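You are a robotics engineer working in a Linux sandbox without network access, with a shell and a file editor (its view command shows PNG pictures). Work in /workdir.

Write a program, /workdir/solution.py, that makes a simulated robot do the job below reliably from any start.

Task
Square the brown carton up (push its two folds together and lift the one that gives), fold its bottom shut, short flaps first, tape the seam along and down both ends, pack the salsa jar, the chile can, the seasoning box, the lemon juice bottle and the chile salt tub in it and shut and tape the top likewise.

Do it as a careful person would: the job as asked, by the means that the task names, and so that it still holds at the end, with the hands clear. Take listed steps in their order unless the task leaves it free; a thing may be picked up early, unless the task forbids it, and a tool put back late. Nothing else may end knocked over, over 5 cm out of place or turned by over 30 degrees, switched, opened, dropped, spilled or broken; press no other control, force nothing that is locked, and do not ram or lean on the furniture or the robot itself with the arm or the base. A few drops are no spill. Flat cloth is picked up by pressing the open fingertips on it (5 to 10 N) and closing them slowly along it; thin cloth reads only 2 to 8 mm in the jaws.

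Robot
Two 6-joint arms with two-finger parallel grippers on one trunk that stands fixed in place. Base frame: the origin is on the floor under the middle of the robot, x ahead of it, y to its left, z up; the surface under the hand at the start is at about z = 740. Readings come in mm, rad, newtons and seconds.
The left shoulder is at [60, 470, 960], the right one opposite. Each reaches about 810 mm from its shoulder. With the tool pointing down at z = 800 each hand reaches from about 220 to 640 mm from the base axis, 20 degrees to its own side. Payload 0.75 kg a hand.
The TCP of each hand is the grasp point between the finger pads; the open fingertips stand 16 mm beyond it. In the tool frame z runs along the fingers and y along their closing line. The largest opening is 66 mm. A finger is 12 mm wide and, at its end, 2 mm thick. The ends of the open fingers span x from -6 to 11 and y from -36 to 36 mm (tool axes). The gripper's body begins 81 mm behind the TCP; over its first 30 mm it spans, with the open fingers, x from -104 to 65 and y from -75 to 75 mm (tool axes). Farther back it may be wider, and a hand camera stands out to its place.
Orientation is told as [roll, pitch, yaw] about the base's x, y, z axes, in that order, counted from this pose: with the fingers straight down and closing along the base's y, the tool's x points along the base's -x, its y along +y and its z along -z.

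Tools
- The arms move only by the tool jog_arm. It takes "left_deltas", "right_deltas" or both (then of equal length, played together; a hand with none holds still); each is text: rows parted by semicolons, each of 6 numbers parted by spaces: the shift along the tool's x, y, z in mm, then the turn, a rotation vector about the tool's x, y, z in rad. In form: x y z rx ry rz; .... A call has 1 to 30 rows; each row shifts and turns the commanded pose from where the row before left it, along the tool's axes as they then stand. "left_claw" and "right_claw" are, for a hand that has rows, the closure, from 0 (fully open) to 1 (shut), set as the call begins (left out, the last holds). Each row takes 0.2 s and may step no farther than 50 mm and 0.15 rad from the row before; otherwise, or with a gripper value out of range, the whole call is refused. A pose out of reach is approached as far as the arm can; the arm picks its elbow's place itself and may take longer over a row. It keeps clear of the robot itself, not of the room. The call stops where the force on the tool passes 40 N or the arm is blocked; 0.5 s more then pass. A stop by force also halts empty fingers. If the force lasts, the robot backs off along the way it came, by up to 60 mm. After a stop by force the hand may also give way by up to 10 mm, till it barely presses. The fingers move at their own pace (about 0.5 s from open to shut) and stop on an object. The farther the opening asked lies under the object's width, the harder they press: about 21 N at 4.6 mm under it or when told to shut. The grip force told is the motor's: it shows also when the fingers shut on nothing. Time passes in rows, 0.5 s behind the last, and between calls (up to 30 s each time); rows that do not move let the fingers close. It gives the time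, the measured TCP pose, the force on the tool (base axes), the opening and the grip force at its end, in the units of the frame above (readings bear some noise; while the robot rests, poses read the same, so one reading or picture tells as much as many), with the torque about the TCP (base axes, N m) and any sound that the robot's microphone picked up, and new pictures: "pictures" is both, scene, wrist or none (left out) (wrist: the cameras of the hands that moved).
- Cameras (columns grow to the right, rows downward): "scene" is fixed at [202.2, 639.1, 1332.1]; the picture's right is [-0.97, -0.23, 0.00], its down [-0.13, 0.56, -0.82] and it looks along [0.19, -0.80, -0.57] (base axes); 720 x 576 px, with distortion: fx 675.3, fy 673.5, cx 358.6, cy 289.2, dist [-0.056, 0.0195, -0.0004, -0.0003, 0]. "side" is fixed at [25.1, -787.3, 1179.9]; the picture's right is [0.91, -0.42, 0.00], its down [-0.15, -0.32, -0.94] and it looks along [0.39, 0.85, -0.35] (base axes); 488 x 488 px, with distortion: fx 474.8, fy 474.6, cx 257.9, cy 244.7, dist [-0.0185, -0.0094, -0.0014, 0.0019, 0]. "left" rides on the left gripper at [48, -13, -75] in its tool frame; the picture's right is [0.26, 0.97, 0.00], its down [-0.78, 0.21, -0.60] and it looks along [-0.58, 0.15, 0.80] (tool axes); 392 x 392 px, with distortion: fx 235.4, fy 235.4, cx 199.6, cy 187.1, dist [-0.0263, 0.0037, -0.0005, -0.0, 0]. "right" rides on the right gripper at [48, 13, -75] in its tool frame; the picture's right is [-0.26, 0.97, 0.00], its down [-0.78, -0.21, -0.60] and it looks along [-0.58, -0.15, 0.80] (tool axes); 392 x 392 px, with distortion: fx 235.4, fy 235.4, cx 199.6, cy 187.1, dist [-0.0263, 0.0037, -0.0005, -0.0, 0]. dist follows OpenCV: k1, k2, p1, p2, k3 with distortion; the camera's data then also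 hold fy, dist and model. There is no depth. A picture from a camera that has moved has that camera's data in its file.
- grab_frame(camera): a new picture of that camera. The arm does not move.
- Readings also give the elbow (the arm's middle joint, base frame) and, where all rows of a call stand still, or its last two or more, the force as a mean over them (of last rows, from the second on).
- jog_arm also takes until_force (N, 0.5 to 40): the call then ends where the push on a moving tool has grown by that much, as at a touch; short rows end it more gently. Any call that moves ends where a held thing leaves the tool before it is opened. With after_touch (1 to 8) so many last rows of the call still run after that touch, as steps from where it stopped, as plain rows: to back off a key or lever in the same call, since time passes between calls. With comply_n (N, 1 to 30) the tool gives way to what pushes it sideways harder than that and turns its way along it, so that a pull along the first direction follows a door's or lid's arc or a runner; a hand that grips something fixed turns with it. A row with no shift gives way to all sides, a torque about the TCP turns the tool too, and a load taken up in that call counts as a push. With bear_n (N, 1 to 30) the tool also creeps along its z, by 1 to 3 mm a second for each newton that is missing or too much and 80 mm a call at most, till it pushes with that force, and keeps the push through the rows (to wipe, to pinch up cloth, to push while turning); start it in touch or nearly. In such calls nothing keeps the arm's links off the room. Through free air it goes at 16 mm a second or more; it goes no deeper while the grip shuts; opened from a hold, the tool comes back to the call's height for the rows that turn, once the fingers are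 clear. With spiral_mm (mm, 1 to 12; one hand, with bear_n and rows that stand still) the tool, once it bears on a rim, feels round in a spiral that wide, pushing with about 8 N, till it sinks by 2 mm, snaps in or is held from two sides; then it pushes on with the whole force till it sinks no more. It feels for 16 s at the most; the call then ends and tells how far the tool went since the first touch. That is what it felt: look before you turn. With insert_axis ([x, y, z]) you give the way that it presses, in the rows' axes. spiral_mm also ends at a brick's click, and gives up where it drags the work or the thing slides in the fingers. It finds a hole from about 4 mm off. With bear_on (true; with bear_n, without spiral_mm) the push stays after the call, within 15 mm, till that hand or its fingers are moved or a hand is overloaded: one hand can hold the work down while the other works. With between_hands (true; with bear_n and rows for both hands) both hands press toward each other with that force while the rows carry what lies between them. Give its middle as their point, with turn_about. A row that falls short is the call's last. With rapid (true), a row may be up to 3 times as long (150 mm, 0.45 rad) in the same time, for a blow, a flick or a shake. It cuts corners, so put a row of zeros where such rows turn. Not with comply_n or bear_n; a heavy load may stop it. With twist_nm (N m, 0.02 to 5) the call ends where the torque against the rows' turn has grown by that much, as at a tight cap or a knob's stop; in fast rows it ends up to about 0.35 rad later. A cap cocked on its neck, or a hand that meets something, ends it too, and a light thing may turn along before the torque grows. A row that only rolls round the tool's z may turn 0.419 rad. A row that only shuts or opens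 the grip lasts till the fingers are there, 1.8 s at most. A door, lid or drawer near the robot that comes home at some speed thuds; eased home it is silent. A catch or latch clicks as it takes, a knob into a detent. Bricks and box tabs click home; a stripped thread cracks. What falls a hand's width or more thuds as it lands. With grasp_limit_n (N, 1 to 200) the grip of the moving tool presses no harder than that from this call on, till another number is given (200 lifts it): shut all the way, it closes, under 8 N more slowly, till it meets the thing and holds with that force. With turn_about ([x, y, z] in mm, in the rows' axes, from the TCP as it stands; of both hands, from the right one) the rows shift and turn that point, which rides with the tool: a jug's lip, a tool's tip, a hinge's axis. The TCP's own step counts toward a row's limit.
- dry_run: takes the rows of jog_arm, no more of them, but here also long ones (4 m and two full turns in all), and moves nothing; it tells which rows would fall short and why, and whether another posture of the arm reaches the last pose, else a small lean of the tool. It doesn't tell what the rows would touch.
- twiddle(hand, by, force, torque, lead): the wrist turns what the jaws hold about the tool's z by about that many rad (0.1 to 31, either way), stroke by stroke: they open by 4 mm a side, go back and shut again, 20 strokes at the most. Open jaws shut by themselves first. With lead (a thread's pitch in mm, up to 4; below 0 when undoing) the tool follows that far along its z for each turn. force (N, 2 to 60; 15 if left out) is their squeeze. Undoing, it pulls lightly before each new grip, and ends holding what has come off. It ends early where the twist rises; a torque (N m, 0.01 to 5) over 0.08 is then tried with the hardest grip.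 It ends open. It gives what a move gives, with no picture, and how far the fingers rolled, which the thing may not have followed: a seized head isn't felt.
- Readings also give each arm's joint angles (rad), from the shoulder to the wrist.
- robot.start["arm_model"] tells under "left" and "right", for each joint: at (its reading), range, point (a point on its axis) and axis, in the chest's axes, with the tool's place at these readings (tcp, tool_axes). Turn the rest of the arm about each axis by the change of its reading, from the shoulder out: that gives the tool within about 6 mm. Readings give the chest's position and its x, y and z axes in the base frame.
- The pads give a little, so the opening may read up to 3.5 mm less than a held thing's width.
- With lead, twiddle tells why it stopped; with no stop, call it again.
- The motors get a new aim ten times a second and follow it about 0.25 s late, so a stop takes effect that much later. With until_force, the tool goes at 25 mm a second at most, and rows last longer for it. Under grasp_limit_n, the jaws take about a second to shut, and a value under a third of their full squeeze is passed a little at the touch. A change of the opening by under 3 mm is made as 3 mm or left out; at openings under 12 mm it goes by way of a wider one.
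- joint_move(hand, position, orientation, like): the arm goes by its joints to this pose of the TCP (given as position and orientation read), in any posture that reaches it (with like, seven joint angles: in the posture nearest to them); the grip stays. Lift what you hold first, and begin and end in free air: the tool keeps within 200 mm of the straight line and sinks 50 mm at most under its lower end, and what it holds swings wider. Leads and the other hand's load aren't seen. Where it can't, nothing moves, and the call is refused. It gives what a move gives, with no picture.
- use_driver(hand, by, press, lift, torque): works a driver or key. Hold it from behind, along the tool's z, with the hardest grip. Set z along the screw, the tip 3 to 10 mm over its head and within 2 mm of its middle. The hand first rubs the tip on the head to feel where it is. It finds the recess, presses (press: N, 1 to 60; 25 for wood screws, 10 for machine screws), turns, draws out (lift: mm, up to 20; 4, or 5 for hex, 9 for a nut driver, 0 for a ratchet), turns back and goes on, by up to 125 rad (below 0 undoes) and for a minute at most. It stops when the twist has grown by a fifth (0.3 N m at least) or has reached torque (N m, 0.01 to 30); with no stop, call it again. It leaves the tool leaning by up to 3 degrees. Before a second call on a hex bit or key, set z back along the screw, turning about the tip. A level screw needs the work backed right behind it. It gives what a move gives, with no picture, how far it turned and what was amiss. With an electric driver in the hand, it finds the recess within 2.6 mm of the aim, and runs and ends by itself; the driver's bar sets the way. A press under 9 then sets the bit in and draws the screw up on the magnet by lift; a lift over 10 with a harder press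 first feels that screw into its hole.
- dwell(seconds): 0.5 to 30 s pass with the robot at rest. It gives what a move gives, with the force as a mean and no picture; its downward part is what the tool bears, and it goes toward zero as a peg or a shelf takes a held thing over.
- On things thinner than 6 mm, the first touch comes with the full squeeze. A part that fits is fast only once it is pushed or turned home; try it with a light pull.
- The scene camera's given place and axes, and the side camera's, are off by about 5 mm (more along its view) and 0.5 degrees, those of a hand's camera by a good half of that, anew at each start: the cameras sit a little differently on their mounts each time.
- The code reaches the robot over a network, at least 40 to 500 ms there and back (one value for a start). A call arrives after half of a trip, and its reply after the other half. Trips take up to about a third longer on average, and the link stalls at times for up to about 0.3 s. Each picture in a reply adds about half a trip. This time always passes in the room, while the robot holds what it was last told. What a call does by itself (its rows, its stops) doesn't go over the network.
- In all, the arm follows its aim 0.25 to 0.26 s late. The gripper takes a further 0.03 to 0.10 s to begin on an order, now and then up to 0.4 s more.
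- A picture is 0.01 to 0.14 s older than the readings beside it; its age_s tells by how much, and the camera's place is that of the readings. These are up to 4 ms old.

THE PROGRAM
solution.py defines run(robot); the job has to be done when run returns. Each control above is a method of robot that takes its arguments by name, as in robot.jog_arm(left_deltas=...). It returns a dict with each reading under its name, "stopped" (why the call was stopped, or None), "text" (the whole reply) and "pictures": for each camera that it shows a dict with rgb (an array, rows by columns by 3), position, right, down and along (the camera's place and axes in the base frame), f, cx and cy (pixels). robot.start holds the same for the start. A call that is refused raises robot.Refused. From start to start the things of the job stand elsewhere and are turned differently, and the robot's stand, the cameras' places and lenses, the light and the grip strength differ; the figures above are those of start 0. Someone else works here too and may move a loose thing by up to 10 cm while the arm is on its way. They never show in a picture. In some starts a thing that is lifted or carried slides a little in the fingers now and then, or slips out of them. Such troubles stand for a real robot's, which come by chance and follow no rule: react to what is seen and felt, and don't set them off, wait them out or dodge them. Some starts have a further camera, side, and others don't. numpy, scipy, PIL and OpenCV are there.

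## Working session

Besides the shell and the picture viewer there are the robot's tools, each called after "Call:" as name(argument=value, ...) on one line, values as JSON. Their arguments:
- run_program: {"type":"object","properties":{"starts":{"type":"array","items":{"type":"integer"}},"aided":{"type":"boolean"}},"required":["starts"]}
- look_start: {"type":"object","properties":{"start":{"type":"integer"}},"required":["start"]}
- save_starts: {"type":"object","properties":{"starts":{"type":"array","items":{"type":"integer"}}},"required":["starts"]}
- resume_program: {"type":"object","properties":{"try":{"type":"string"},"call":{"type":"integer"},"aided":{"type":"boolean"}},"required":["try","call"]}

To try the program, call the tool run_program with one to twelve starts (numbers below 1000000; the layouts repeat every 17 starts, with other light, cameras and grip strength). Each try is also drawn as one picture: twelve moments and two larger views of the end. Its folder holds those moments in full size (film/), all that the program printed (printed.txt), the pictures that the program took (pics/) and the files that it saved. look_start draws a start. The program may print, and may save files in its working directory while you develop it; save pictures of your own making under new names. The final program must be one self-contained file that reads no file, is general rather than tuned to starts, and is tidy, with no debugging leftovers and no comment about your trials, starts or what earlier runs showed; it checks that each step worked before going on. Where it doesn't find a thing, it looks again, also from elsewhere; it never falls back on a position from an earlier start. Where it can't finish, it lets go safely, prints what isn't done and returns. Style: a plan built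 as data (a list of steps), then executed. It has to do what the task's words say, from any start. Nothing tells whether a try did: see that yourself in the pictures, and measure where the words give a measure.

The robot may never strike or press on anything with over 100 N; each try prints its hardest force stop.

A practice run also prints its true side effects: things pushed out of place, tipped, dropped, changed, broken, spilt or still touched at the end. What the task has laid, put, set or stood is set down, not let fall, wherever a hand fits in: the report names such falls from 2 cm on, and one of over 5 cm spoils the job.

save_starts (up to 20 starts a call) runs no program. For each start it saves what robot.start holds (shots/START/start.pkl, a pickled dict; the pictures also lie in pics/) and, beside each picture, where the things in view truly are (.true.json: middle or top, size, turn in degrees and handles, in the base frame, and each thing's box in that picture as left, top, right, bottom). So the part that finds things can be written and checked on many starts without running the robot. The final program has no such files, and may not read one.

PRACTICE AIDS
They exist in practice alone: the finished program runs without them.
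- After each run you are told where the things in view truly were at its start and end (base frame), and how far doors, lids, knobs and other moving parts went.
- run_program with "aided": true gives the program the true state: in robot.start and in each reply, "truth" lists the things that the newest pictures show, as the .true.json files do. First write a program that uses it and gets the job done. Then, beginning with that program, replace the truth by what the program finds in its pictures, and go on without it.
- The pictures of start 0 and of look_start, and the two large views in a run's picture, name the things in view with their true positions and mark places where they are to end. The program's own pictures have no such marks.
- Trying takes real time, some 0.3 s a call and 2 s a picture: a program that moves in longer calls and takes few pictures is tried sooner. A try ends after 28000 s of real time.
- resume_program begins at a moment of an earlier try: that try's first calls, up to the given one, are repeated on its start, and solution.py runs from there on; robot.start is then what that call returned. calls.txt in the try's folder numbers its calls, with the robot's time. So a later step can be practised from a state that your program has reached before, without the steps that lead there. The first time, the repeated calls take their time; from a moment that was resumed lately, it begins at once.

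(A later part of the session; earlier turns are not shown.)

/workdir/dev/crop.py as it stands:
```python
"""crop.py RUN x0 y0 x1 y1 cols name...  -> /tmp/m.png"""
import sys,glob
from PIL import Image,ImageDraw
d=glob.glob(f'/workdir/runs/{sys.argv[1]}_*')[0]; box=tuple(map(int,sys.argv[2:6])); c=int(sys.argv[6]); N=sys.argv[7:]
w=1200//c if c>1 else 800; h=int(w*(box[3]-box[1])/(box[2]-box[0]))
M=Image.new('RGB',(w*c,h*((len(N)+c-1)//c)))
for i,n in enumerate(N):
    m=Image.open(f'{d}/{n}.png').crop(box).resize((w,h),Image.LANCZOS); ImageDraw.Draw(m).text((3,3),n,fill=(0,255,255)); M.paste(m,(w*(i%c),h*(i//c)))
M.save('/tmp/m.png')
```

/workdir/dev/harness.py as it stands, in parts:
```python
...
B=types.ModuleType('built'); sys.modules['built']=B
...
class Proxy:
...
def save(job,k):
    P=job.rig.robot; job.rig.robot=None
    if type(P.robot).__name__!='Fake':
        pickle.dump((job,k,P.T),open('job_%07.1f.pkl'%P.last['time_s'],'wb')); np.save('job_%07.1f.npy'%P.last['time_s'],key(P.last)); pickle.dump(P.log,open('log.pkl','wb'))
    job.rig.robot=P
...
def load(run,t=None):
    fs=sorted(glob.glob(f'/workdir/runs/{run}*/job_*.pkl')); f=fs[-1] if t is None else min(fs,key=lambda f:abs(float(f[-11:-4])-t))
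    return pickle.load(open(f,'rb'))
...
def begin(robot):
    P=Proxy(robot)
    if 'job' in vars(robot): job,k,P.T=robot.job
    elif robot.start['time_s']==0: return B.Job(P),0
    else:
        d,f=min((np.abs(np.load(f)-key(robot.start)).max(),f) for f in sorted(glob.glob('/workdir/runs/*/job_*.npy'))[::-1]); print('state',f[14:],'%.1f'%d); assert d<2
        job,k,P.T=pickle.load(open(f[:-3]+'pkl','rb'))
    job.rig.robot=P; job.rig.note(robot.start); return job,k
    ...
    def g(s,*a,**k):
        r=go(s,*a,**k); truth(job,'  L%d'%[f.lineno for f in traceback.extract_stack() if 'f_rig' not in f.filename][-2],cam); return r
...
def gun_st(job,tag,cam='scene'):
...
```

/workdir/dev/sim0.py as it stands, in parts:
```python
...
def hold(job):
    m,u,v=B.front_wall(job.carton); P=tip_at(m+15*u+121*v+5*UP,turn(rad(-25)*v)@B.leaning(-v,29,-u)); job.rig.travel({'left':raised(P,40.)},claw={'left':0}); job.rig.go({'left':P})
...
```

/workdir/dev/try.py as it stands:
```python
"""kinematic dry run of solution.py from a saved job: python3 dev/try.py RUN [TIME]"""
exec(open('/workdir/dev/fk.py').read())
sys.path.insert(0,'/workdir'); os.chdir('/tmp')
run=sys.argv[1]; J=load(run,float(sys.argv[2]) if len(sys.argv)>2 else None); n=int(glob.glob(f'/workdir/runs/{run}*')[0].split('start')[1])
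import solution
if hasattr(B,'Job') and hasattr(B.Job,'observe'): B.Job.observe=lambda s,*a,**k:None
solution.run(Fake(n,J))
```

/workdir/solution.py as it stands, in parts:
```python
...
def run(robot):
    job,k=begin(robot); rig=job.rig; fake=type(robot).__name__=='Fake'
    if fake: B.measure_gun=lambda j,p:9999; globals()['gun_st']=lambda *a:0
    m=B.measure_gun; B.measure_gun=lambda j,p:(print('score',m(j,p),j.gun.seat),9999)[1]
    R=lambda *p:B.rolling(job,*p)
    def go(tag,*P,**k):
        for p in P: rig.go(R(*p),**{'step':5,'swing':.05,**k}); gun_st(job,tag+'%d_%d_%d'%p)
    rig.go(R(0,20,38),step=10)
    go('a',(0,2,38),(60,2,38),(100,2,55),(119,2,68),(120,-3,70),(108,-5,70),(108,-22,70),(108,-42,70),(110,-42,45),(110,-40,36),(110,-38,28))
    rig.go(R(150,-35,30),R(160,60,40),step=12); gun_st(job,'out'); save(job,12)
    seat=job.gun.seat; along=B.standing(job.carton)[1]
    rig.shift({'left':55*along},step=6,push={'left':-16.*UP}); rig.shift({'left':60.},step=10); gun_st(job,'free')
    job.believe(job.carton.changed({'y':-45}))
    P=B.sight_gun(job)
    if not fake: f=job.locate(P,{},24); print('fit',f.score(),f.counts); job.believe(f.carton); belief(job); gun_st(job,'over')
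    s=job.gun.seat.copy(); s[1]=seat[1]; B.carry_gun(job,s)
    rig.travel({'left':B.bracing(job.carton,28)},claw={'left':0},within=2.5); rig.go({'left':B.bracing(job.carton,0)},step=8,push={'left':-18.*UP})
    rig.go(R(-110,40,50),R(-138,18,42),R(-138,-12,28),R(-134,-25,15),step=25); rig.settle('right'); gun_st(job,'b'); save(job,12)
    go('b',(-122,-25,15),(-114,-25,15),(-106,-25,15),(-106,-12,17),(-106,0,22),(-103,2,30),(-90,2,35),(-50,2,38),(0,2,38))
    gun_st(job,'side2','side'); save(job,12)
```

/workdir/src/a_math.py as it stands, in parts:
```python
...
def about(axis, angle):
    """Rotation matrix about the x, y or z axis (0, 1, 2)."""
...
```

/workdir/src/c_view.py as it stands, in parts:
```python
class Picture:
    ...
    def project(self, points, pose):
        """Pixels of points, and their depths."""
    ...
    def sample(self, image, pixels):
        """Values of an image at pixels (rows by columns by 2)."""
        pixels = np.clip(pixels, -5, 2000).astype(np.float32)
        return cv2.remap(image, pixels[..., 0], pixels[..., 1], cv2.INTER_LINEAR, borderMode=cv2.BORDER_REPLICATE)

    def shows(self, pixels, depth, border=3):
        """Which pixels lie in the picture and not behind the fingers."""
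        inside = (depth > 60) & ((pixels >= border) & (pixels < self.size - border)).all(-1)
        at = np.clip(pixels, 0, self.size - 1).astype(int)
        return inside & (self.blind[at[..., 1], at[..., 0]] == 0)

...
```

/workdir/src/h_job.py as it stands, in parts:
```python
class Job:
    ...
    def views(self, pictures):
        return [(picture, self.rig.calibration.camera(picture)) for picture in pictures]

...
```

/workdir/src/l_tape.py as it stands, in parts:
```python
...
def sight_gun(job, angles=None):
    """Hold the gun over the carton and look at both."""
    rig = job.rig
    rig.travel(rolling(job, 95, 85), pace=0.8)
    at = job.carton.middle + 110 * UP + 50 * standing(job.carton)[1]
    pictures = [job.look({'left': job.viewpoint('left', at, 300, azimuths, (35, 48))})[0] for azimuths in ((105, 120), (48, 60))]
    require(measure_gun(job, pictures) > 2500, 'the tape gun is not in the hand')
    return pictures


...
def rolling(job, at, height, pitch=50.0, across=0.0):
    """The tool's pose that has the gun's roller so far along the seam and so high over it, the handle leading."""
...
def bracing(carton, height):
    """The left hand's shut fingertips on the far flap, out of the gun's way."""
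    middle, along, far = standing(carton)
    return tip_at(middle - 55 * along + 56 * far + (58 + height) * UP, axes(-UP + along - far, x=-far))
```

View /tmp/m.png

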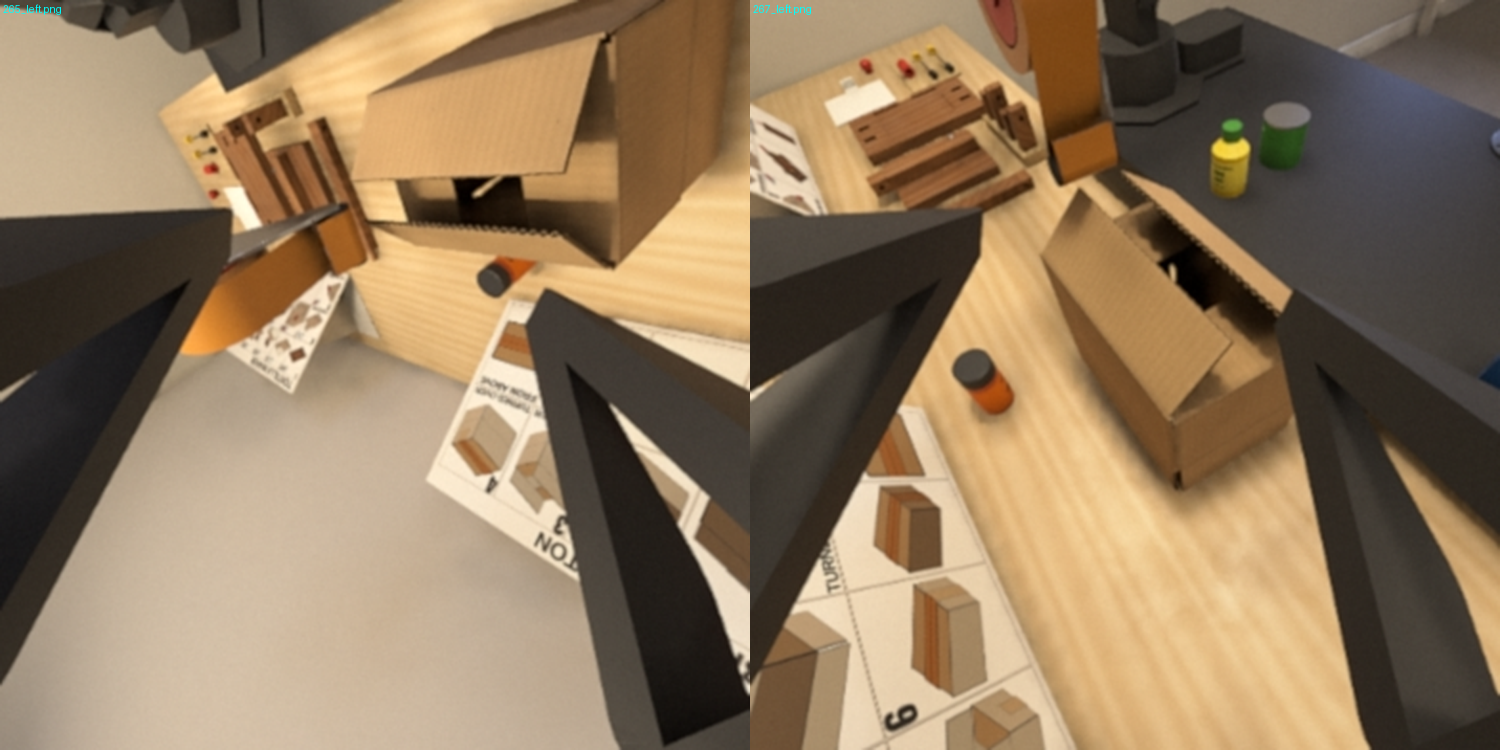

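View /workdir/runs/084_start7/pics/254_right.png

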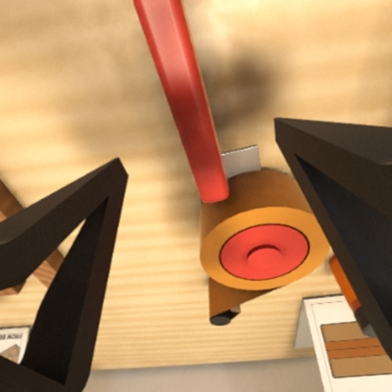

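```bash
cd /workdir && cat > /tmp/r.py <<'E'
exec(open('/workdir/dev/fk.py').read())
import json
job,k,T=load('074_start7'); g=job.gun; print(g.foot,g.yaw,len(job.pictures),k)
for t in sorted(glob.glob('/workdir/runs/074_start7/job*.pkl')):
    j=pickle.load(open(t,'rb'))[0]
    if j.pictures: P=j.pictures; break
o=[]
for p,pose in job.views(P):
    xs,ys=np.meshgrid(np.arange(-40,180,.3),np.arange(80,-90,-.3)); F=about(2,rad(g.yaw))
    pts=g.foot+np.dstack([xs,ys,np.full_like(xs,4)])@F.T; px,d=p.project(pts,pose)
    if p.shows(px,d).mean()>.6:
        im=p.sample(p.rgb,px).copy(); c=(int((141.5+40)/.3),int((80+50.5)/.3)); cv2.circle(im,c,40,(0,255,255),1); cv2.circle(im,(int(76/.3),int(71.5/.3)),180,(0,255,255),1); o.append(im); print(p.camera,pose[0])
from PIL import Image
Image.fromarray(np.hstack(o[:2])).save('/tmp/m.png')
E
timeout 200 python3 /tmp/r.py
```

```text
Traceback (most recent call last):
  File "/tmp/r.py", line 3, in <module>
    job,k,T=load('074_start7'); g=job.gun; print(g.foot,g.yaw,len(job.pictures),k)
            ~~~~^^^^^^^^^^^^^^
  File "/workdir/dev/harness.py", line 33, in load
    fs=sorted(glob.glob(f'/workdir/runs/{run}*/job_*.pkl')); f=fs[-1] if t is None else min(fs,key=lambda f:abs(float(f[-11:-4])-t))
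                                                               ~~^^^^
IndexError: list index out of range
```

View /tmp/m.png

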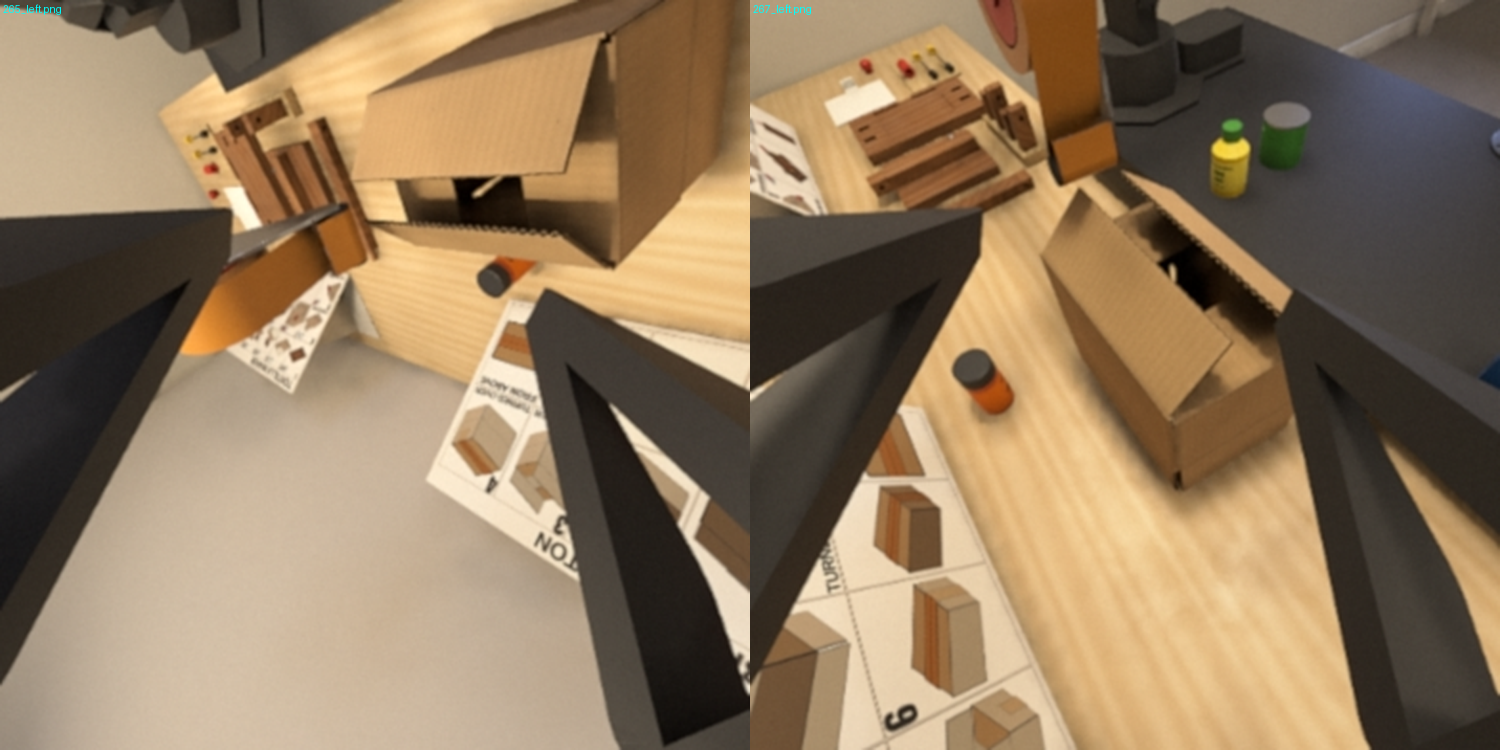

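```bash
cd /workdir && sed -i 's/middle - 55 \* along + 56 \* far/middle - 65 * along + 56 * far/; s/at = job.carton.middle + 110 \* UP + 50 \* standing/at = job.carton.middle + 135 * UP + 70 * standing/' src/l_tape.py && sed -i "s/rig.shift({'left':55\*along}/rig.shift({'left':74*along-[20,0,0]}/; s/changed({'y':-45})/changed({'y':-62,'x':-15})/; s/R(-134,-25,15)/R(-131,-25,17)/; s/(-122,-25,15),(-114,-25,15),(-106,-25,15),(-106,-12,17)/(-120,-25,15),(-112,-25,14),(-104,-25,14),(-104,-12,16)/" solution.py && timeout 200 python3 dev/try.py 084 396
```

```text
score 9999 [-0.2  0.7 18.7  0.8  3.1 -0.6]
```

Call:
resume_program(try="084_start7", call=232, aided=true)

```text
start 7: the program ran to its end; ended at 497 s after 61 calls; force stops 0; side effects: kit carton back bottom is still touched; kit gun is still touched; kit salsa is still touched; kit chiles is still touched; kit mix is still touched; kit juice is still touched; picture: runs/085_start7/film.png
truly, at the start (base frame, mm): brown carton middle [315.0, 75.0, 742.0], turned -90.0 degrees; salsa jar middle [417.0, 287.0, 778.0], turned 28.0 degrees; brown carton inside top [268.0, 75.0, 813.0], turned -90.0 degrees; chile can middle [499.0, 32.0, 770.0], turned 83.0 degrees; seasoning box middle [526.0, 219.0, 779.0], turned 67.0 degrees; lemon juice bottle middle [474.0, -83.0, 782.0], turned -48.0 degrees; chile salt tub middle [490.0, -160.0, 781.0], turned -90.0 degrees; brown carton back wall middle [315.0, -65.0, 751.0], turned to 178.0 degrees (shut 90.0, open 0.0); brown carton back top flap middle [404.0, -65.0, 751.0], turned to 0.0 degrees (shut 90.0, open 0.0); brown carton back bottom flap middle [226.0, -65.0, 751.0], turned to 0.0 degrees (shut 90.0, open 0.0); red tape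 gun middle [356.0, -283.0, 769.0], turned 5.0 degrees; brown carton front top flap middle [404.0, 75.0, 742.0], turned to 0.0 degrees (shut 90.0, open 0.0); brown carton left wall middle [315.0, 110.0, 748.0], turned to 2.0 degrees (shut 90.0, open 0.0); brown carton left top flap middle [400.0, 110.0, 748.0], turned to 0.0 degrees (shut 90.0, open 0.0); brown carton front bottom flap middle [226.0, 75.0, 742.0], turned to 0.0 degrees (shut 90.0, open 0.0); brown carton left bottom flap middle [230.0, 110.0, 748.0], turned to 0.0 degrees (shut 90.0, open 0.0)
truly, at the end (base frame, mm): brown carton middle [221.0, -122.0, 864.0], turned -90.0 degrees; salsa jar middle [110.0, 298.0, 871.0], turned -92.0 degrees; brown carton inside top [293.0, -122.0, 911.0], turned -90.0 degrees; chile can middle [26.0, -190.0, 863.0], turned 22.0 degrees; seasoning box middle [111.0, 191.0, 872.0], turned 97.0 degrees; lemon juice bottle middle [114.0, -189.0, 875.0], turned 102.0 degrees; chile salt tub middle [490.0, -160.0, 781.0], turned -90.0 degrees; brown carton left bottom flap middle [294.0, -47.0, 911.0], turned to 92.8 degrees (shut 90.0, open 0.0); brown carton back bottom flap middle [329.0, -115.0, 917.0], turned to 90.4 degrees (shut 90.0, open 0.0); brown carton left wall middle [293.0, -12.0, 864.0], turned to 92.6 degrees (shut 90.0, open 0.0); brown carton back wall middle [365.0, -115.0, 864.0], turned to 87.4 degrees (shut 90.0, open 0.0); brown carton front bottom flap middle [256.0, -122.0, 926.0], turned to 75.5 degrees (shut 90.0, open 0.0); red tape gun middle [297.0, -160.0, 1082.0], turned 96.0 degrees; brown carton left top flap middle [293.0, -12.0, 779.0], turned to 0.4 degrees (shut 90.0, open 0.0); brown carton right bottom flap middle [292.0,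 -190.0, 911.0], turned to 92.9 degrees (shut 90.0, open 0.0); brown carton back top flap middle [365.0, -115.0, 775.0], turned to 0.1 degrees (shut 90.0, open 0.0)
truly, parts that move: brown carton back wall turns from 90 (shut) to 0 (open) degrees: 178 at the start, 87.4 to 178 on the way, 87.4 at the end; brown carton back top flap turns from 90 (shut) to 0 (open) degrees: 0 at the start, -1.2 to 1.2 on the way, 0.1 at the end; brown carton back bottom flap turns from 90 (shut) to 0 (open) degrees: 0 at the start, 0 to 90.5 on the way, 90.4 at the end; brown carton front top flap turns from 90 (shut) to 0 (open) degrees: 0 at the start, -1 to 0.5 on the way, 0.5 at the end; brown carton left wall turns from 90 (shut) to 0 (open) degrees: 2 at the start, 2 to 92.6 on the way, 92.6 at the end; brown carton left top flap turns from 90 (shut) to 0 (open) degrees: 0 at the start, 0 to 0.4 on the way, 0.4 at the end; brown carton front bottom flap turns from 90 (shut) to 0 (open) degrees: 0 at the start, 0 to 90.4 on the way, 75.5 at the end; brown carton left bottom flap turns from 90 (shut) to 0 (open) degrees: 0 at the start, 0 to 92.8 on the way, 92.8 at the end
0 d 1,-1,-3 F 0,2,3 g21.7 
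a119_2_68 t=415 bel 120,0,-2 true 127,-12,-2 n-67 M 310,-44,864 y-91 90 90 d 0,-0,2 F 1,1,-1 g21.7 
a120_-3_70 t=418 bel 121,2,-7 true 129,-13,-7 n-69 M 310,-44,864 y-91 90 90 d -1,-0,2 F 1,0,-1 g21.7 
a108_-5_70 t=420 bel 113,4,-10 true 122,-10,-12 n-68 M 310,-44,864 y-91 90 90 d -1,4,2 F 8,-7,-5 g21.7 
a108_-22_70 t=422 bel 112,5,-27 true 122,-10,-31 n-68 M 310,-44,864 y-91 90 90 d -1,3,3 F 0,-2,0 g21.8 
a108_-42_70 t=425 bel 112,7,-47 true 122,-8,-51 n-68 M 310,-44,864 y-91 90 90 d -3,2,2 F 0,-2,0 g21.8 
a110_-42_45 t=431 bel 110,5,-39 true 127,-9,-43 n-42 M 310,-44,864 y-91 90 90 d -2,1,-2 F 2,-1,-10 g22.1 
a110_-40_36 t=435 bel 111,3,-39 true 125,-9,-38 n-34 M 310,-44,864 y-91 90 90 d -1,2,-1 F -7,-3,-10 g22.1 
   438.1 heard: snap
a110_-38_28 t=438 bel 112,1,-38 true 131,-13,-37 n-25 M 310,-44,864 y-91 90 90 d -1,3,-0 F -6,-4,-10 g22.1 
out t=442 bel 161,0,60 true 178,-13,57 n-37 M 310,-44,864 y-91 90 90 d 2,0,-1 F -6,2,-11 g22.1 
free t=449 bel 161,0,62 true 110,1,59 n-37 M 292,-112,864 y-90 79 79 d 2,1,-2 F -5,1,-9 g22.1 
score 1208.5074555793785 [-0.4  7.2 20.4 -3.8  6.7 -0. ]
fit 0.5262989802540468 [195. 187.]
   belief C 208,-116,864 y-90 up [ 0. -1.  0.] a=89 BB=90 FB=90 LB=91 RB=92
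over t=456 bel 109,-0,67 true 104,-15,80 n-47 M 292,-112,864 y-90 79 79 d 2,0,-0 F 6,-2,-1 g22.1 
b t=471 bel -131,-0,-24 true -123,-12,-18 n-16 M 292,-112,864 y-90 90 79 d -0,-1,-1 F -11,-15,-17 g21.8 
b-120_-25_15 t=473 bel -123,0,-25 true -121,-14,-17 n-16 M 292,-112,864 y-90 90 79 d -1,-1,0 F -10,-14,-16 g21.7 
b-112_-25_14 t=475 bel -118,0,-24 true -122,-12,-15 n-17 M 292,-112,864 y-90 90 79 d -1,-2,-1 F -9,-14,-17 g21.7 
b-104_-25_14 t=477 bel -107,-4,-37 true -122,-15,-27 n-19 M 292,-112,864 y-90 90 79 d -0,-6,12 F 7,16,1 g22.1 
b-104_-12_16 t=479 bel -107,-6,-23 true -122,-16,-12 n-21 M 292,-112,864 y-90 90 79 d 0,-5,11 F 12,22,8 g22.1 
b-106_0_22 t=482 bel -106,-4,-8 true -119,-15,4 n-26 M 293,-112,864 y-90 90 79 d -1,-2,7 F 11,16,7 g22.1 
b-103_2_30 t=485 bel -108,-5,-4 true -117,-16,9 n-34 M 293,-112,864 y-90 90 75 d 1,-6,6 F 10,14,3 g22.0 
b-90_2_35 t=488 bel -99,-8,0 true -115,-19,17 n-41 M 293,-116,864 y-90 90 70 d 3,-8,2 F 10,14,2 g22.1 
b-50_2_38 t=492 bel -50,1,5 true -76,-11,28 n-46 M 293,-118,864 y-90 90 75 d -1,2,-2 F 8,6,4 g22.7 
b0_2_38 t=496 bel -1,1,7 true -26,-10,29 n-46 M 293,-118,864 y-90 90 76 d -1,2,-4 F 7,5,3 g22.5 
side2 t=496 bel -1,1,7 true -26,-10,29 n-46 M 293,-118,864 y-90 90 76 d -1,2,-4 F 7,5,3 g22.5
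```

```bash
cd /workdir && head -30 runs/085_start7/printed.txt
```

```text
state 084_start7/job_00397.1.npy 1.1
a0_2_38 t=401 bel -4,-2,7 true 1,-17,13 n-40 M 310,-44,864 y-91 90 90 d 1,-0,-3 F 8,5,6 g21.7 
a60_2_38 t=405 bel 54,-4,6 true 60,-18,12 n-39 M 310,-44,864 y-91 90 90 d 2,-3,-2 F 8,6,4 g21.7 
   410.8 heard: rip
a100_2_55 t=411 bel 97,-0,7 true 102,-13,11 n-56 M 310,-44,864 y-91 90 90 d 1,-1,-3 F 0,2,3 g21.7 
a119_2_68 t=415 bel 120,0,-2 true 127,-12,-2 n-67 M 310,-44,864 y-91 90 90 d 0,-0,2 F 1,1,-1 g21.7 
a120_-3_70 t=418 bel 121,2,-7 true 129,-13,-7 n-69 M 310,-44,864 y-91 90 90 d -1,-0,2 F 1,0,-1 g21.7 
a108_-5_70 t=420 bel 113,4,-10 true 122,-10,-12 n-68 M 310,-44,864 y-91 90 90 d -1,4,2 F 8,-7,-5 g21.7 
a108_-22_70 t=422 bel 112,5,-27 true 122,-10,-31 n-68 M 310,-44,864 y-91 90 90 d -1,3,3 F 0,-2,0 g21.8 
a108_-42_70 t=425 bel 112,7,-47 true 122,-8,-51 n-68 M 310,-44,864 y-91 90 90 d -3,2,2 F 0,-2,0 g21.8 
a110_-42_45 t=431 bel 110,5,-39 true 127,-9,-43 n-42 M 310,-44,864 y-91 90 90 d -2,1,-2 F 2,-1,-10 g22.1 
a110_-40_36 t=435 bel 111,3,-39 true 125,-9,-38 n-34 M 310,-44,864 y-91 90 90 d -1,2,-1 F -7,-3,-10 g22.1 
   438.1 heard: snap
a110_-38_28 t=438 bel 112,1,-38 true 131,-13,-37 n-25 M 310,-44,864 y-91 90 90 d -1,3,-0 F -6,-4,-10 g22.1 
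out t=442 bel 161,0,60 true 178,-13,57 n-37 M 310,-44,864 y-91 90 90 d 2,0,-1 F -6,2,-11 g22.1 
free t=449 bel 161,0,62 true 110,1,59 n-37 M 292,-112,864 y-90 79 79 d 2,1,-2 F -5,1,-9 g22.1 
score 1208.5074555793785 [-0.4  7.2 20.4 -3.8  6.7 -0. ]
fit 0.5262989802540468 [195. 187.]
   belief C 208,-116,864 y-90 up [ 0. -1.  0.] a=89 BB=90 FB=90 LB=91 RB=92
over t=456 bel 109,-0,67 true 104,-15,80 n-47 M 292,-112,864 y-90 79 79 d 2,0,-0 F 6,-2,-1 g22.1 
b t=471 bel -131,-0,-24 true -123,-12,-18 n-16 M 292,-112,864 y-90 90 79 d -0,-1,-1 F -11,-15,-17 g21.8 
b-120_-25_15 t=473 bel -123,0,-25 true -121,-14,-17 n-16 M 292,-112,864 y-90 90 79 d -1,-1,0 F -10,-14,-16 g21.7 
b-112_-25_14 t=475 bel -118,0,-24 true -122,-12,-15 n-17 M 292,-112,864 y-90 90 79 d -1,-2,-1 F -9,-14,-17 g21.7 
b-104_-25_14 t=477 bel -107,-4,-37 true -122,-15,-27 n-19 M 292,-112,864 y-90 90 79 d -0,-6,12 F 7,16,1 g22.1 
b-104_-12_16 t=479 bel -107,-6,-23 true -122,-16,-12 n-21 M 292,-112,864 y-90 90 79 d 0,-5,11 F 12,22,8 g22.1 
b-106_0_22 t=482 bel -106,-4,-8 true -119,-15,4 n-26 M 293,-112,864 y-90 90 79 d -1,-2,7 F 11,16,7 g22.1 
b-103_2_30 t=485 bel -108,-5,-4 true -117,-16,9 n-34 M 293,-112,864 y-90 90 75 d 1,-6,6 F 10,14,3 g22.0 
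b-90_2_35 t=488 bel -99,-8,0 true -115,-19,17 n-41 M 293,-116,864 y-90 90 70 d 3,-8,2 F 10,14,2 g22.1 
b-50_2_38 t=492 bel -50,1,5 true -76,-11,28 n-46 M 293,-118,864 y-90 90 75 d -1,2,-2 F 8,6,4 g22.7 
b0_2_38 t=496 bel -1,1,7 true -26,-10,29 n-46 M 293,-118,864 y-90 90 76 d -1,2,-4 F 7,5,3 g22.5 
```

```bash
cd /workdir
python3 dev/crop.py 085 130 20 400 290 4 a60_2_38 a100_2_55 a108_-42_70 a110_-40_36 out free b-112_-25_14 b0_2_38
```

```text
(no output)
```

View /tmp/m.png

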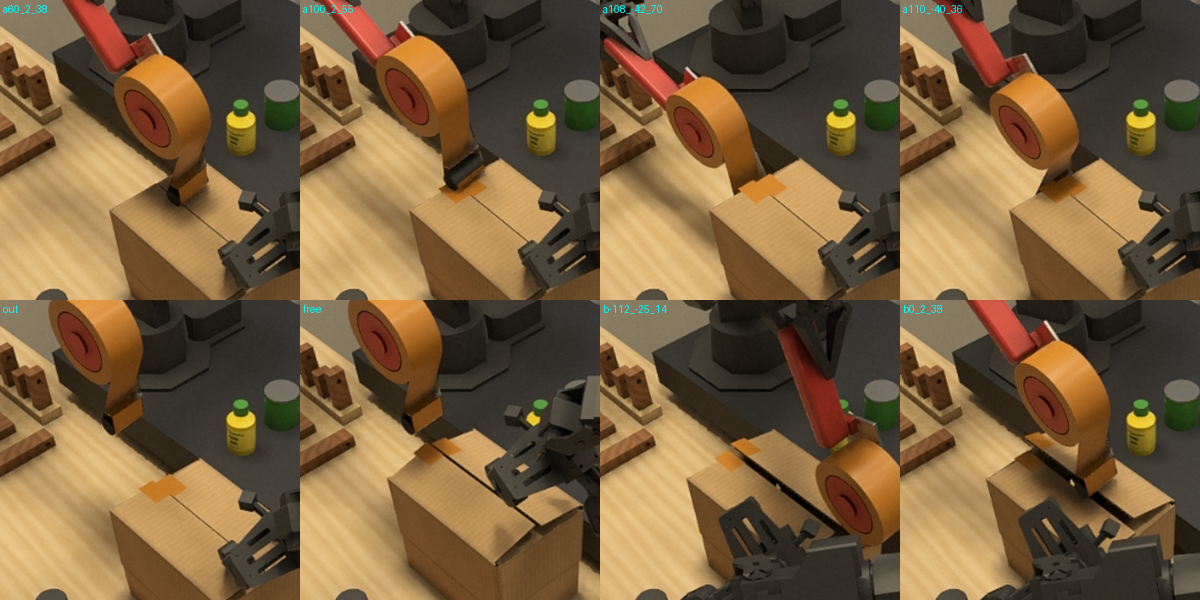

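```bash
cd /workdir
cat > solution.py <<'E'
import sys; sys.path.insert(0,'/workdir/dev')
from harness import *
def run(robot):
    job,k=begin(robot); rig=job.rig; fake=type(robot).__name__=='Fake'
    if fake: globals()['gun_st']=lambda *a:0; job.gerr=np.zeros(3)
    R=lambda *p:B.rolling(job,*p)
    def go(tag,*P,**k):
        for p in P: rig.go(R(*p),**{'step':5,'swing':.05,**k}); gun_st(job,tag+'%d_%d_%d'%p)
    gun_st(job,'s'); job.gun.hold=(job.gun.hold[0]+job.gerr@job.arms['right'].pose[1],job.gun.hold[1])
    rig.go(R(0,20,45),step=10)
    go('a',(0,3,45),(95,3,50),(110,3,62),(116,-2,68),(106,-6,68),(98,-8,68),(90,-8,68),(90,-20,68),(98,-12,78),(98,-20,78),(102,-12,88),(102,-20,88),(104,-12,98),(104,-25,98),(104,-45,98))
    go('c',(108,-45,60),(110,-42,45),(110,-40,36),(110,-38,28))
    rig.go(R(150,-35,30),R(160,60,40),step=12); gun_st(job,'out'); save(job,12)
E
timeout 200 python3 dev/try.py 084 396
```

```text
(no output)
```

Call:
resume_program(try="084_start7", call=232, aided=true)

```text
start 7: the program ran to its end; ended at 467 s after 43 calls; force stops 0; side effects: kit carton back bottom is still touched; kit carton front bottom is still touched; kit gun is still touched; kit salsa is still touched; kit chiles is still touched; kit mix is still touched; picture: runs/086_start7/film.png
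truly, at the start (base frame, mm): brown carton middle [315.0, 75.0, 742.0], turned -90.0 degrees; salsa jar middle [417.0, 287.0, 778.0], turned 28.0 degrees; brown carton inside top [268.0, 75.0, 813.0], turned -90.0 degrees; chile can middle [499.0, 32.0, 770.0], turned 83.0 degrees; seasoning box middle [526.0, 219.0, 779.0], turned 67.0 degrees; lemon juice bottle middle [474.0, -83.0, 782.0], turned -48.0 degrees; chile salt tub middle [490.0, -160.0, 781.0], turned -90.0 degrees; brown carton back wall middle [315.0, -65.0, 751.0], turned to 178.0 degrees (shut 90.0, open 0.0); brown carton back top flap middle [404.0, -65.0, 751.0], turned to 0.0 degrees (shut 90.0, open 0.0); brown carton back bottom flap middle [226.0, -65.0, 751.0], turned to 0.0 degrees (shut 90.0, open 0.0); red tape gun middle [356.0, -283.0, 769.0], turned 5.0 degrees; brown carton front top flap middle [404.0, 75.0, 742.0], turned to 0.0 degrees (shut 90.0, open 0.0); brown carton left wall middle [315.0, 110.0, 748.0], turned to 2.0 degrees (shut 90.0, open 0.0); brown carton left top flap middle [400.0, 110.0, 748.0], turned to 0.0 degrees (shut 90.0, open 0.0); brown carton front bottom flap middle [226.0, 75.0, 742.0], turned to 0.0 degrees (shut 90.0, open 0.0); brown carton left bottom flap middle [230.0, 110.0, 748.0], turned to 0.0 degrees (shut 90.0, open 0.0)
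truly, at the end (base frame, mm): brown carton middle [250.0, -34.0, 864.0], turned -88.0 degrees; salsa jar middle [110.0, 298.0, 871.0], turned -92.0 degrees; brown carton inside top [322.0, -32.0, 911.0], turned -88.0 degrees; chile can middle [26.0, -190.0, 863.0], turned 22.0 degrees; seasoning box middle [111.0, 191.0, 872.0], turned 97.0 degrees; lemon juice bottle middle [114.0, -189.0, 875.0], turned 102.0 degrees; chile salt tub middle [490.0, -160.0, 781.0], turned -90.0 degrees; brown carton left bottom flap middle [319.0, 36.0, 911.0], turned to 92.8 degrees (shut 90.0, open 0.0); brown carton left wall middle [319.0, 72.0, 864.0], turned to 87.5 degrees (shut 90.0, open 0.0); brown carton front bottom flap middle [286.0, -33.0, 917.0], turned to 90.1 degrees (shut 90.0, open 0.0); brown carton back bottom flap middle [358.0, -37.0, 916.0], turned to 90.4 degrees (shut 90.0, open 0.0); brown carton back wall middle [394.0, -36.0, 863.0], turned to 92.5 degrees (shut 90.0, open 0.0); red tape gun middle [323.0, -261.0, 1120.0], turned 93.0 degrees; brown carton right bottom flap middle [326.0, -106.0, 911.0], turned to 92.9 degrees (shut 90.0, open 0.0); brown carton left top flap middle [319.0, 72.0, 779.0], turned to 0.4 degrees (shut 90.0, open 0.0); brown carton front top flap middle [247.0, -34.0, 775.0], turned to -4.7 degrees (shut 90.0, open 0.0)
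truly, parts that move: brown carton back wall turns from 90 (shut) to 0 (open) degrees: 178 at the start, 92.5 to 178 on the way, 92.5 at the end; brown carton back top flap turns from 90 (shut) to 0 (open) degrees: 0 at the start, 0 to 0 on the way, 0 at the end; brown carton back bottom flap turns from 90 (shut) to 0 (open) degrees: 0 at the start, 0 to 90.5 on the way, 90.4 at the end; brown carton front top flap turns from 90 (shut) to 0 (open) degrees: 0 at the start, -6.6 to 0 on the way, -4.7 at the end; brown carton left wall turns from 90 (shut) to 0 (open) degrees: 2 at the start, 2 to 87.5 on the way, 87.5 at the end; brown carton left top flap turns from 90 (shut) to 0 (open) degrees: 0 at the start, 0 to 0.4 on the way, 0.4 at the end; brown carton front bottom flap turns from 90 (shut) to 0 (open) degrees: 0 at the start, 0 to 90.1 on the way, 90.1 at the end; brown carton left bottom flap turns from 90 (shut) to 0 (open) degrees: 0 at the start, 0 to 92.8 on the way, 92.8 at the end
state 084_start7/job_00397.1.npy 1.1
s t=397 bel 0,1,45 true 8,-14,49 n-50 M 310,-44,864 y-91 90 90 d 1,0,1 F -6,-3,-10 g21.7 
   401.3 heard: rip
a0_3_45 t=401 bel -6,-2,9 true -11,-2,12 n-47 M 310,-44,864 y-91 90 90 d -0,-2,-3 F 4,2,7 g21.7 
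   407.5 heard: rip, rip
a95_3_50 t=408 bel 91,-0,9 true 86,-1,12 n-52 M 310,-44,864 y-91 90 90 d 1,-1,-4 F 6,2,1 g21.7 
   411.6 heard: rip
a110_3_62 t=412 bel 107,3,7 true 102,4,12 n-64 M 309,-44,864 y-91 90 90 d -1,-1,-3 F 1,1,3 g21.7 
a116_-2_68 t=415 bel 115,4,4 true 110,6,11 n-71 M 309,-44,864 y-91 90 90 d -1,1,-3 F 0,-1,5 g21.7 
a106_-6_68 t=417 bel 105,10,1 true 99,8,12 n-72 M 309,-44,864 y-91 90 90 d -4,2,-3 F 8,-6,1 g21.8 
a98_-8_68 t=419 bel 97,9,-0 true 90,7,12 n-72 M 309,-44,864 y-91 90 90 d -3,1,-4 F 8,-4,0 g21.8 
   421.0 heard: rip
a90_-8_68 t=421 bel 89,9,-0 true 82,7,12 n-72 M 309,-44,864 y-91 90 90 d -3,1,-5 F 8,-6,-0 g21.8 
a90_-20_68 t=423 bel 89,9,-15 true 77,8,10 n-75 M 309,-44,864 y-91 90 90 d -4,1,-3 F 0,-2,4 g22.5 
a98_-12_78 t=427 bel 97,6,-8 true 90,6,13 n-83 M 309,-44,864 y-91 90 90 d -3,-0,-2 F 1,1,4 g22.3 
a98_-20_78 t=429 bel 99,7,-18 true 89,7,13 n-86 M 309,-44,864 y-91 90 90 d -4,1,-0 F 1,-1,4 g22.5 
   432.2 heard: rip
a102_-12_88 t=432 bel 104,10,-13 true 102,9,13 n-93 M 309,-44,864 y-91 90 90 d -7,2,-1 F -6,5,4 g22.3 
a102_-20_88 t=434 bel 105,13,-21 true 101,9,12 n-95 M 309,-44,864 y-91 90 90 d -8,3,-1 F -2,2,5 g22.7 
a104_-12_98 t=438 bel 106,11,-18 true 108,9,10 n-103 M 309,-44,864 y-91 90 90 d -8,3,2 F -4,3,4 g22.5 
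a104_-25_98 t=440 bel 108,14,-26 true 112,11,9 n-105 M 309,-44,864 y-91 90 90 d -8,5,0 F -4,0,8 g23.0 
a104_-45_98 t=442 bel 112,17,-38 true 117,13,2 n-107 M 309,-44,864 y-91 90 90 d -8,9,-4 F -6,-3,11 g23.7 
c108_-45_60 t=451 bel 122,42,-26 true 114,21,6 n-70 M 324,-34,864 y-88 90 90 -6 d -17,18,-15 F 0,-16,6 g23.1 
c110_-42_45 t=456 bel 122,44,-16 true 116,21,4 n-53 M 324,-34,864 y-88 90 90 -6 d -17,19,-22 F -2,-21,16 g22.5 
c110_-40_36 t=459 bel 109,1,-37 true 127,-7,-39 n-34 M 322,-34,864 y-88 90 90 -5 d -1,1,-2 F -8,-2,-10 g22.1 
c110_-38_28 t=462 bel 109,-1,-35 true 129,-9,-37 n-26 M 322,-34,864 y-88 90 90 d -0,0,-2 F -7,-4,-11 g22.1 
   466.4 heard: snap
out t=466 bel 163,0,60 true 180,-9,58 n-37 M 322,-35,864 y-88 90 90 d -0,2,-1 F -7,2,-11 g22.1
```

```bash
cd /workdir
python3 - <<'E'
s=open('solution.py').read()
a=s.index("    go('a',"); b=s.index("    go('c',")
s=s[:a]+"    go('a',(0,4,45),(95,4,50),(128,4,62),(128,-14,68),(108,-14,68),(98,-14,68),(98,-24,68),(130,-14,84),(108,-14,84),(100,-14,84),(100,-24,84),(130,-14,100),(108,-14,100),(100,-14,100),(100,-24,100),(100,-40,100))\n"+s[b:]
s=s.replace("(108,-45,60),(110,-42,45)","(112,-40,60),(112,-40,45)")
open('solution.py','w').write(s)
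E
timeout 200 python3 dev/try.py 084 396
```

```text
(no output)
```

Call:
resume_program(try="084_start7", call=232, aided=true)

```text
start 7: the program ran to its end; ended at 474 s after 45 calls; force stops 0; side effects: kit carton back bottom is still touched; kit carton front bottom is still touched; kit gun is still touched; kit salsa is still touched; kit chiles is still touched; kit mix is still touched; picture: runs/087_start7/film.png
truly, at the start (base frame, mm): brown carton middle [315.0, 75.0, 742.0], turned -90.0 degrees; salsa jar middle [417.0, 287.0, 778.0], turned 28.0 degrees; brown carton inside top [268.0, 75.0, 813.0], turned -90.0 degrees; chile can middle [499.0, 32.0, 770.0], turned 83.0 degrees; seasoning box middle [526.0, 219.0, 779.0], turned 67.0 degrees; lemon juice bottle middle [474.0, -83.0, 782.0], turned -48.0 degrees; chile salt tub middle [490.0, -160.0, 781.0], turned -90.0 degrees; brown carton back wall middle [315.0, -65.0, 751.0], turned to 178.0 degrees (shut 90.0, open 0.0); brown carton back top flap middle [404.0, -65.0, 751.0], turned to 0.0 degrees (shut 90.0, open 0.0); brown carton back bottom flap middle [226.0, -65.0, 751.0], turned to 0.0 degrees (shut 90.0, open 0.0); red tape gun middle [356.0, -283.0, 769.0], turned 5.0 degrees; brown carton front top flap middle [404.0, 75.0, 742.0], turned to 0.0 degrees (shut 90.0, open 0.0); brown carton left wall middle [315.0, 110.0, 748.0], turned to 2.0 degrees (shut 90.0, open 0.0); brown carton left top flap middle [400.0, 110.0, 748.0], turned to 0.0 degrees (shut 90.0, open 0.0); brown carton front bottom flap middle [226.0, 75.0, 742.0], turned to 0.0 degrees (shut 90.0, open 0.0); brown carton left bottom flap middle [230.0, 110.0, 748.0], turned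 to 0.0 degrees (shut 90.0, open 0.0)
truly, at the end (base frame, mm): brown carton middle [247.0, -38.0, 864.0], turned -88.0 degrees; salsa jar middle [110.0, 298.0, 871.0], turned -92.0 degrees; brown carton inside top [319.0, -35.0, 911.0], turned -88.0 degrees; chile can middle [26.0, -190.0, 863.0], turned 22.0 degrees; seasoning box middle [111.0, 191.0, 872.0], turned 97.0 degrees; lemon juice bottle middle [114.0, -189.0, 875.0], turned 102.0 degrees; chile salt tub middle [490.0, -160.0, 781.0], turned -90.0 degrees; brown carton left bottom flap middle [315.0, 32.0, 911.0], turned to 92.8 degrees (shut 90.0, open 0.0); brown carton left wall middle [316.0, 68.0, 864.0], turned to 87.2 degrees (shut 90.0, open 0.0); brown carton front bottom flap middle [283.0, -37.0, 917.0], turned to 90.1 degrees (shut 90.0, open 0.0); brown carton back bottom flap middle [355.0, -41.0, 917.0], turned to 90.4 degrees (shut 90.0, open 0.0); brown carton back wall middle [391.0, -40.0, 864.0], turned to 92.8 degrees (shut 90.0, open 0.0); red tape gun middle [319.0, -259.0, 1109.0], turned 97.0 degrees; brown carton right bottom flap middle [323.0, -110.0, 911.0], turned to 92.9 degrees (shut 90.0, open 0.0); brown carton left top flap middle [316.0, 68.0, 779.0], turned to 0.4 degrees (shut 90.0, open 0.0); brown carton front top flap middle [245.0, -38.0, 775.0], turned to -3.2 degrees (shut 90.0, open 0.0)
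truly, parts that move: brown carton back wall turns from 90 (shut) to 0 (open) degrees: 178 at the start, 92.6 to 178 on the way, 92.8 at the end; brown carton back top flap turns from 90 (shut) to 0 (open) degrees: 0 at the start, 0 to 0 on the way, 0 at the end; brown carton back bottom flap turns from 90 (shut) to 0 (open) degrees: 0 at the start, 0 to 90.4 on the way, 90.4 at the end; brown carton front top flap turns from 90 (shut) to 0 (open) degrees: 0 at the start, -3.7 to 0 on the way, -3.2 at the end; brown carton left wall turns from 90 (shut) to 0 (open) degrees: 2 at the start, 2 to 87.4 on the way, 87.2 at the end; brown carton left top flap turns from 90 (shut) to 0 (open) degrees: 0 at the start, 0 to 0.4 on the way, 0.4 at the end; brown carton front bottom flap turns from 90 (shut) to 0 (open) degrees: 0 at the start, 0 to 90.1 on the way, 90.1 at the end; brown carton left bottom flap turns from 90 (shut) to 0 (open) degrees: 0 at the start, 0 to 92.8 on the way, 92.8 at the end
state 084_start7/job_00397.1.npy 1.1
s t=397 bel 0,1,45 true 8,-14,49 n-50 M 310,-44,864 y-91 90 90 d 1,0,1 F -6,-3,-10 g21.7 
   401.3 heard: rip
a0_4_45 t=401 bel -6,-2,10 true -10,-0,12 n-47 M 310,-44,864 y-91 90 90 d -0,-2,-3 F 4,2,6 g21.7 
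   407.5 heard: rip, snap, rip
a95_4_50 t=408 bel 91,-0,9 true 88,-0,11 n-51 M 310,-44,864 y-91 90 90 d 1,-2,-3 F 7,2,2 g21.7 
   412.2 heard: rip
a128_4_62 t=412 bel 130,1,-0 true 127,1,1 n-62 M 310,-44,864 y-91 90 90 d -1,1,2 F 1,0,-0 g21.7 
a128_-14_68 t=416 bel 131,1,-18 true 129,2,-19 n-67 M 310,-44,864 y-91 90 90 d -1,1,1 F 0,-0,0 g21.7 
a108_-14_68 t=418 bel 114,5,-21 true 123,6,-36 n-63 M 310,-44,864 y-91 90 90 d -2,4,3 F 9,-7,-5 g22.5 
   420.4 heard: rip
a98_-14_68 t=420 bel 110,8,-24 true 122,10,-46 n-60 M 310,-44,864 y-91 90 90 d -2,9,4 F 8,-10,-5 g23.0 
a98_-24_68 t=423 bel 109,8,-32 true 123,11,-54 n-60 M 310,-44,864 y-91 90 90 d -3,9,3 F -0,-8,1 g23.0 
a130_-14_84 t=428 bel 134,10,-20 true 141,15,-45 n-76 M 309,-44,864 y-91 90 90 d -7,3,1 F -5,5,-1 g23.0 
a108_-14_84 t=430 bel 116,9,-22 true 123,11,-48 n-76 M 309,-44,864 y-91 90 90 d -4,7,4 F 5,-9,-9 g23.0 
a100_-14_84 t=432 bel 114,16,-25 true 122,15,-49 n-76 M 312,-42,864 y-91 90 90 d -6,13,5 F 5,-16,-9 g23.0 
a100_-24_84 t=434 bel 114,18,-34 true 122,17,-57 n-76 M 312,-42,864 y-91 90 90 d -6,13,4 F 1,-10,2 g23.0 
a130_-14_100 t=439 bel 134,11,-24 true 135,11,-48 n-92 M 312,-42,864 y-91 90 90 d -8,4,4 F -3,3,1 g23.0 
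a108_-14_100 t=442 bel 119,18,-24 true 122,15,-47 n-93 M 314,-42,864 y-90 90 90 d -7,12,5 F 3,-14,-14 g23.0 
a100_-14_100 t=444 bel 116,27,-25 true 121,16,-47 n-93 M 319,-40,864 y-89 90 90 d -10,17,5 F 2,-17,-14 g23.0 
a100_-24_100 t=446 bel 116,30,-32 true 121,20,-54 n-93 M 319,-40,864 y-89 90 90 d -13,17,2 F -5,-8,2 g23.0 
a100_-40_100 t=448 bel 116,33,-48 true 122,19,-70 n-93 M 320,-40,864 y-88 90 90 d -14,17,2 F -3,-11,3 g23.0 
c112_-40_60 t=458 bel 115,8,-40 true 135,-2,-61 n-54 M 320,-39,864 y-88 90 90 d -4,3,-1 F 2,-2,-10 g23.0 
c112_-40_45 t=462 bel 113,6,-38 true 133,-8,-56 n-40 M 320,-39,864 y-88 90 90 d -4,2,-1 F 2,-2,-9 g22.8 
c110_-40_36 t=466 bel 109,4,-37 true 132,-9,-52 n-31 M 319,-39,864 y-88 90 90 d -3,1,-3 F -8,-2,-9 g22.8 
c110_-38_28 t=469 bel 108,0,-36 true 134,-13,-50 n-23 M 319,-39,864 y-88 90 90 d 0,1,-1 F -6,-4,-11 g22.8 
   473.1 heard: snap
out t=473 bel 162,0,61 true 182,-16,45 n-34 M 319,-39,864 y-88 90 90 d 0,1,-2 F -6,1,-10 g22.8
```

```bash
cd /workdir
python3 dev/crop.py 087 170 60 370 260 4 a0_4_45 a95_4_50 a128_4_62 a128_-14_68 a98_-14_68 a130_-14_84 c110_-38_28 out; cp /tmp/m.png /tmp/m1.png; python3 dev/crop.py 086 170 60 370 260 4 a95_3_50 a116_-2_68 a90_-8_68 out; python3 -c "
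from PIL import Image
a,b=Image.open('/tmp/m1.png'),Image.open('/tmp/m.png'); o=Image.new('RGB',(1200,900)); o.paste(a,(0,0)); o.paste(b,(0,600)); o.resize((1600,1200),Image.LANCZOS).save('/tmp/m.png')"
```

```text
(no output)
```

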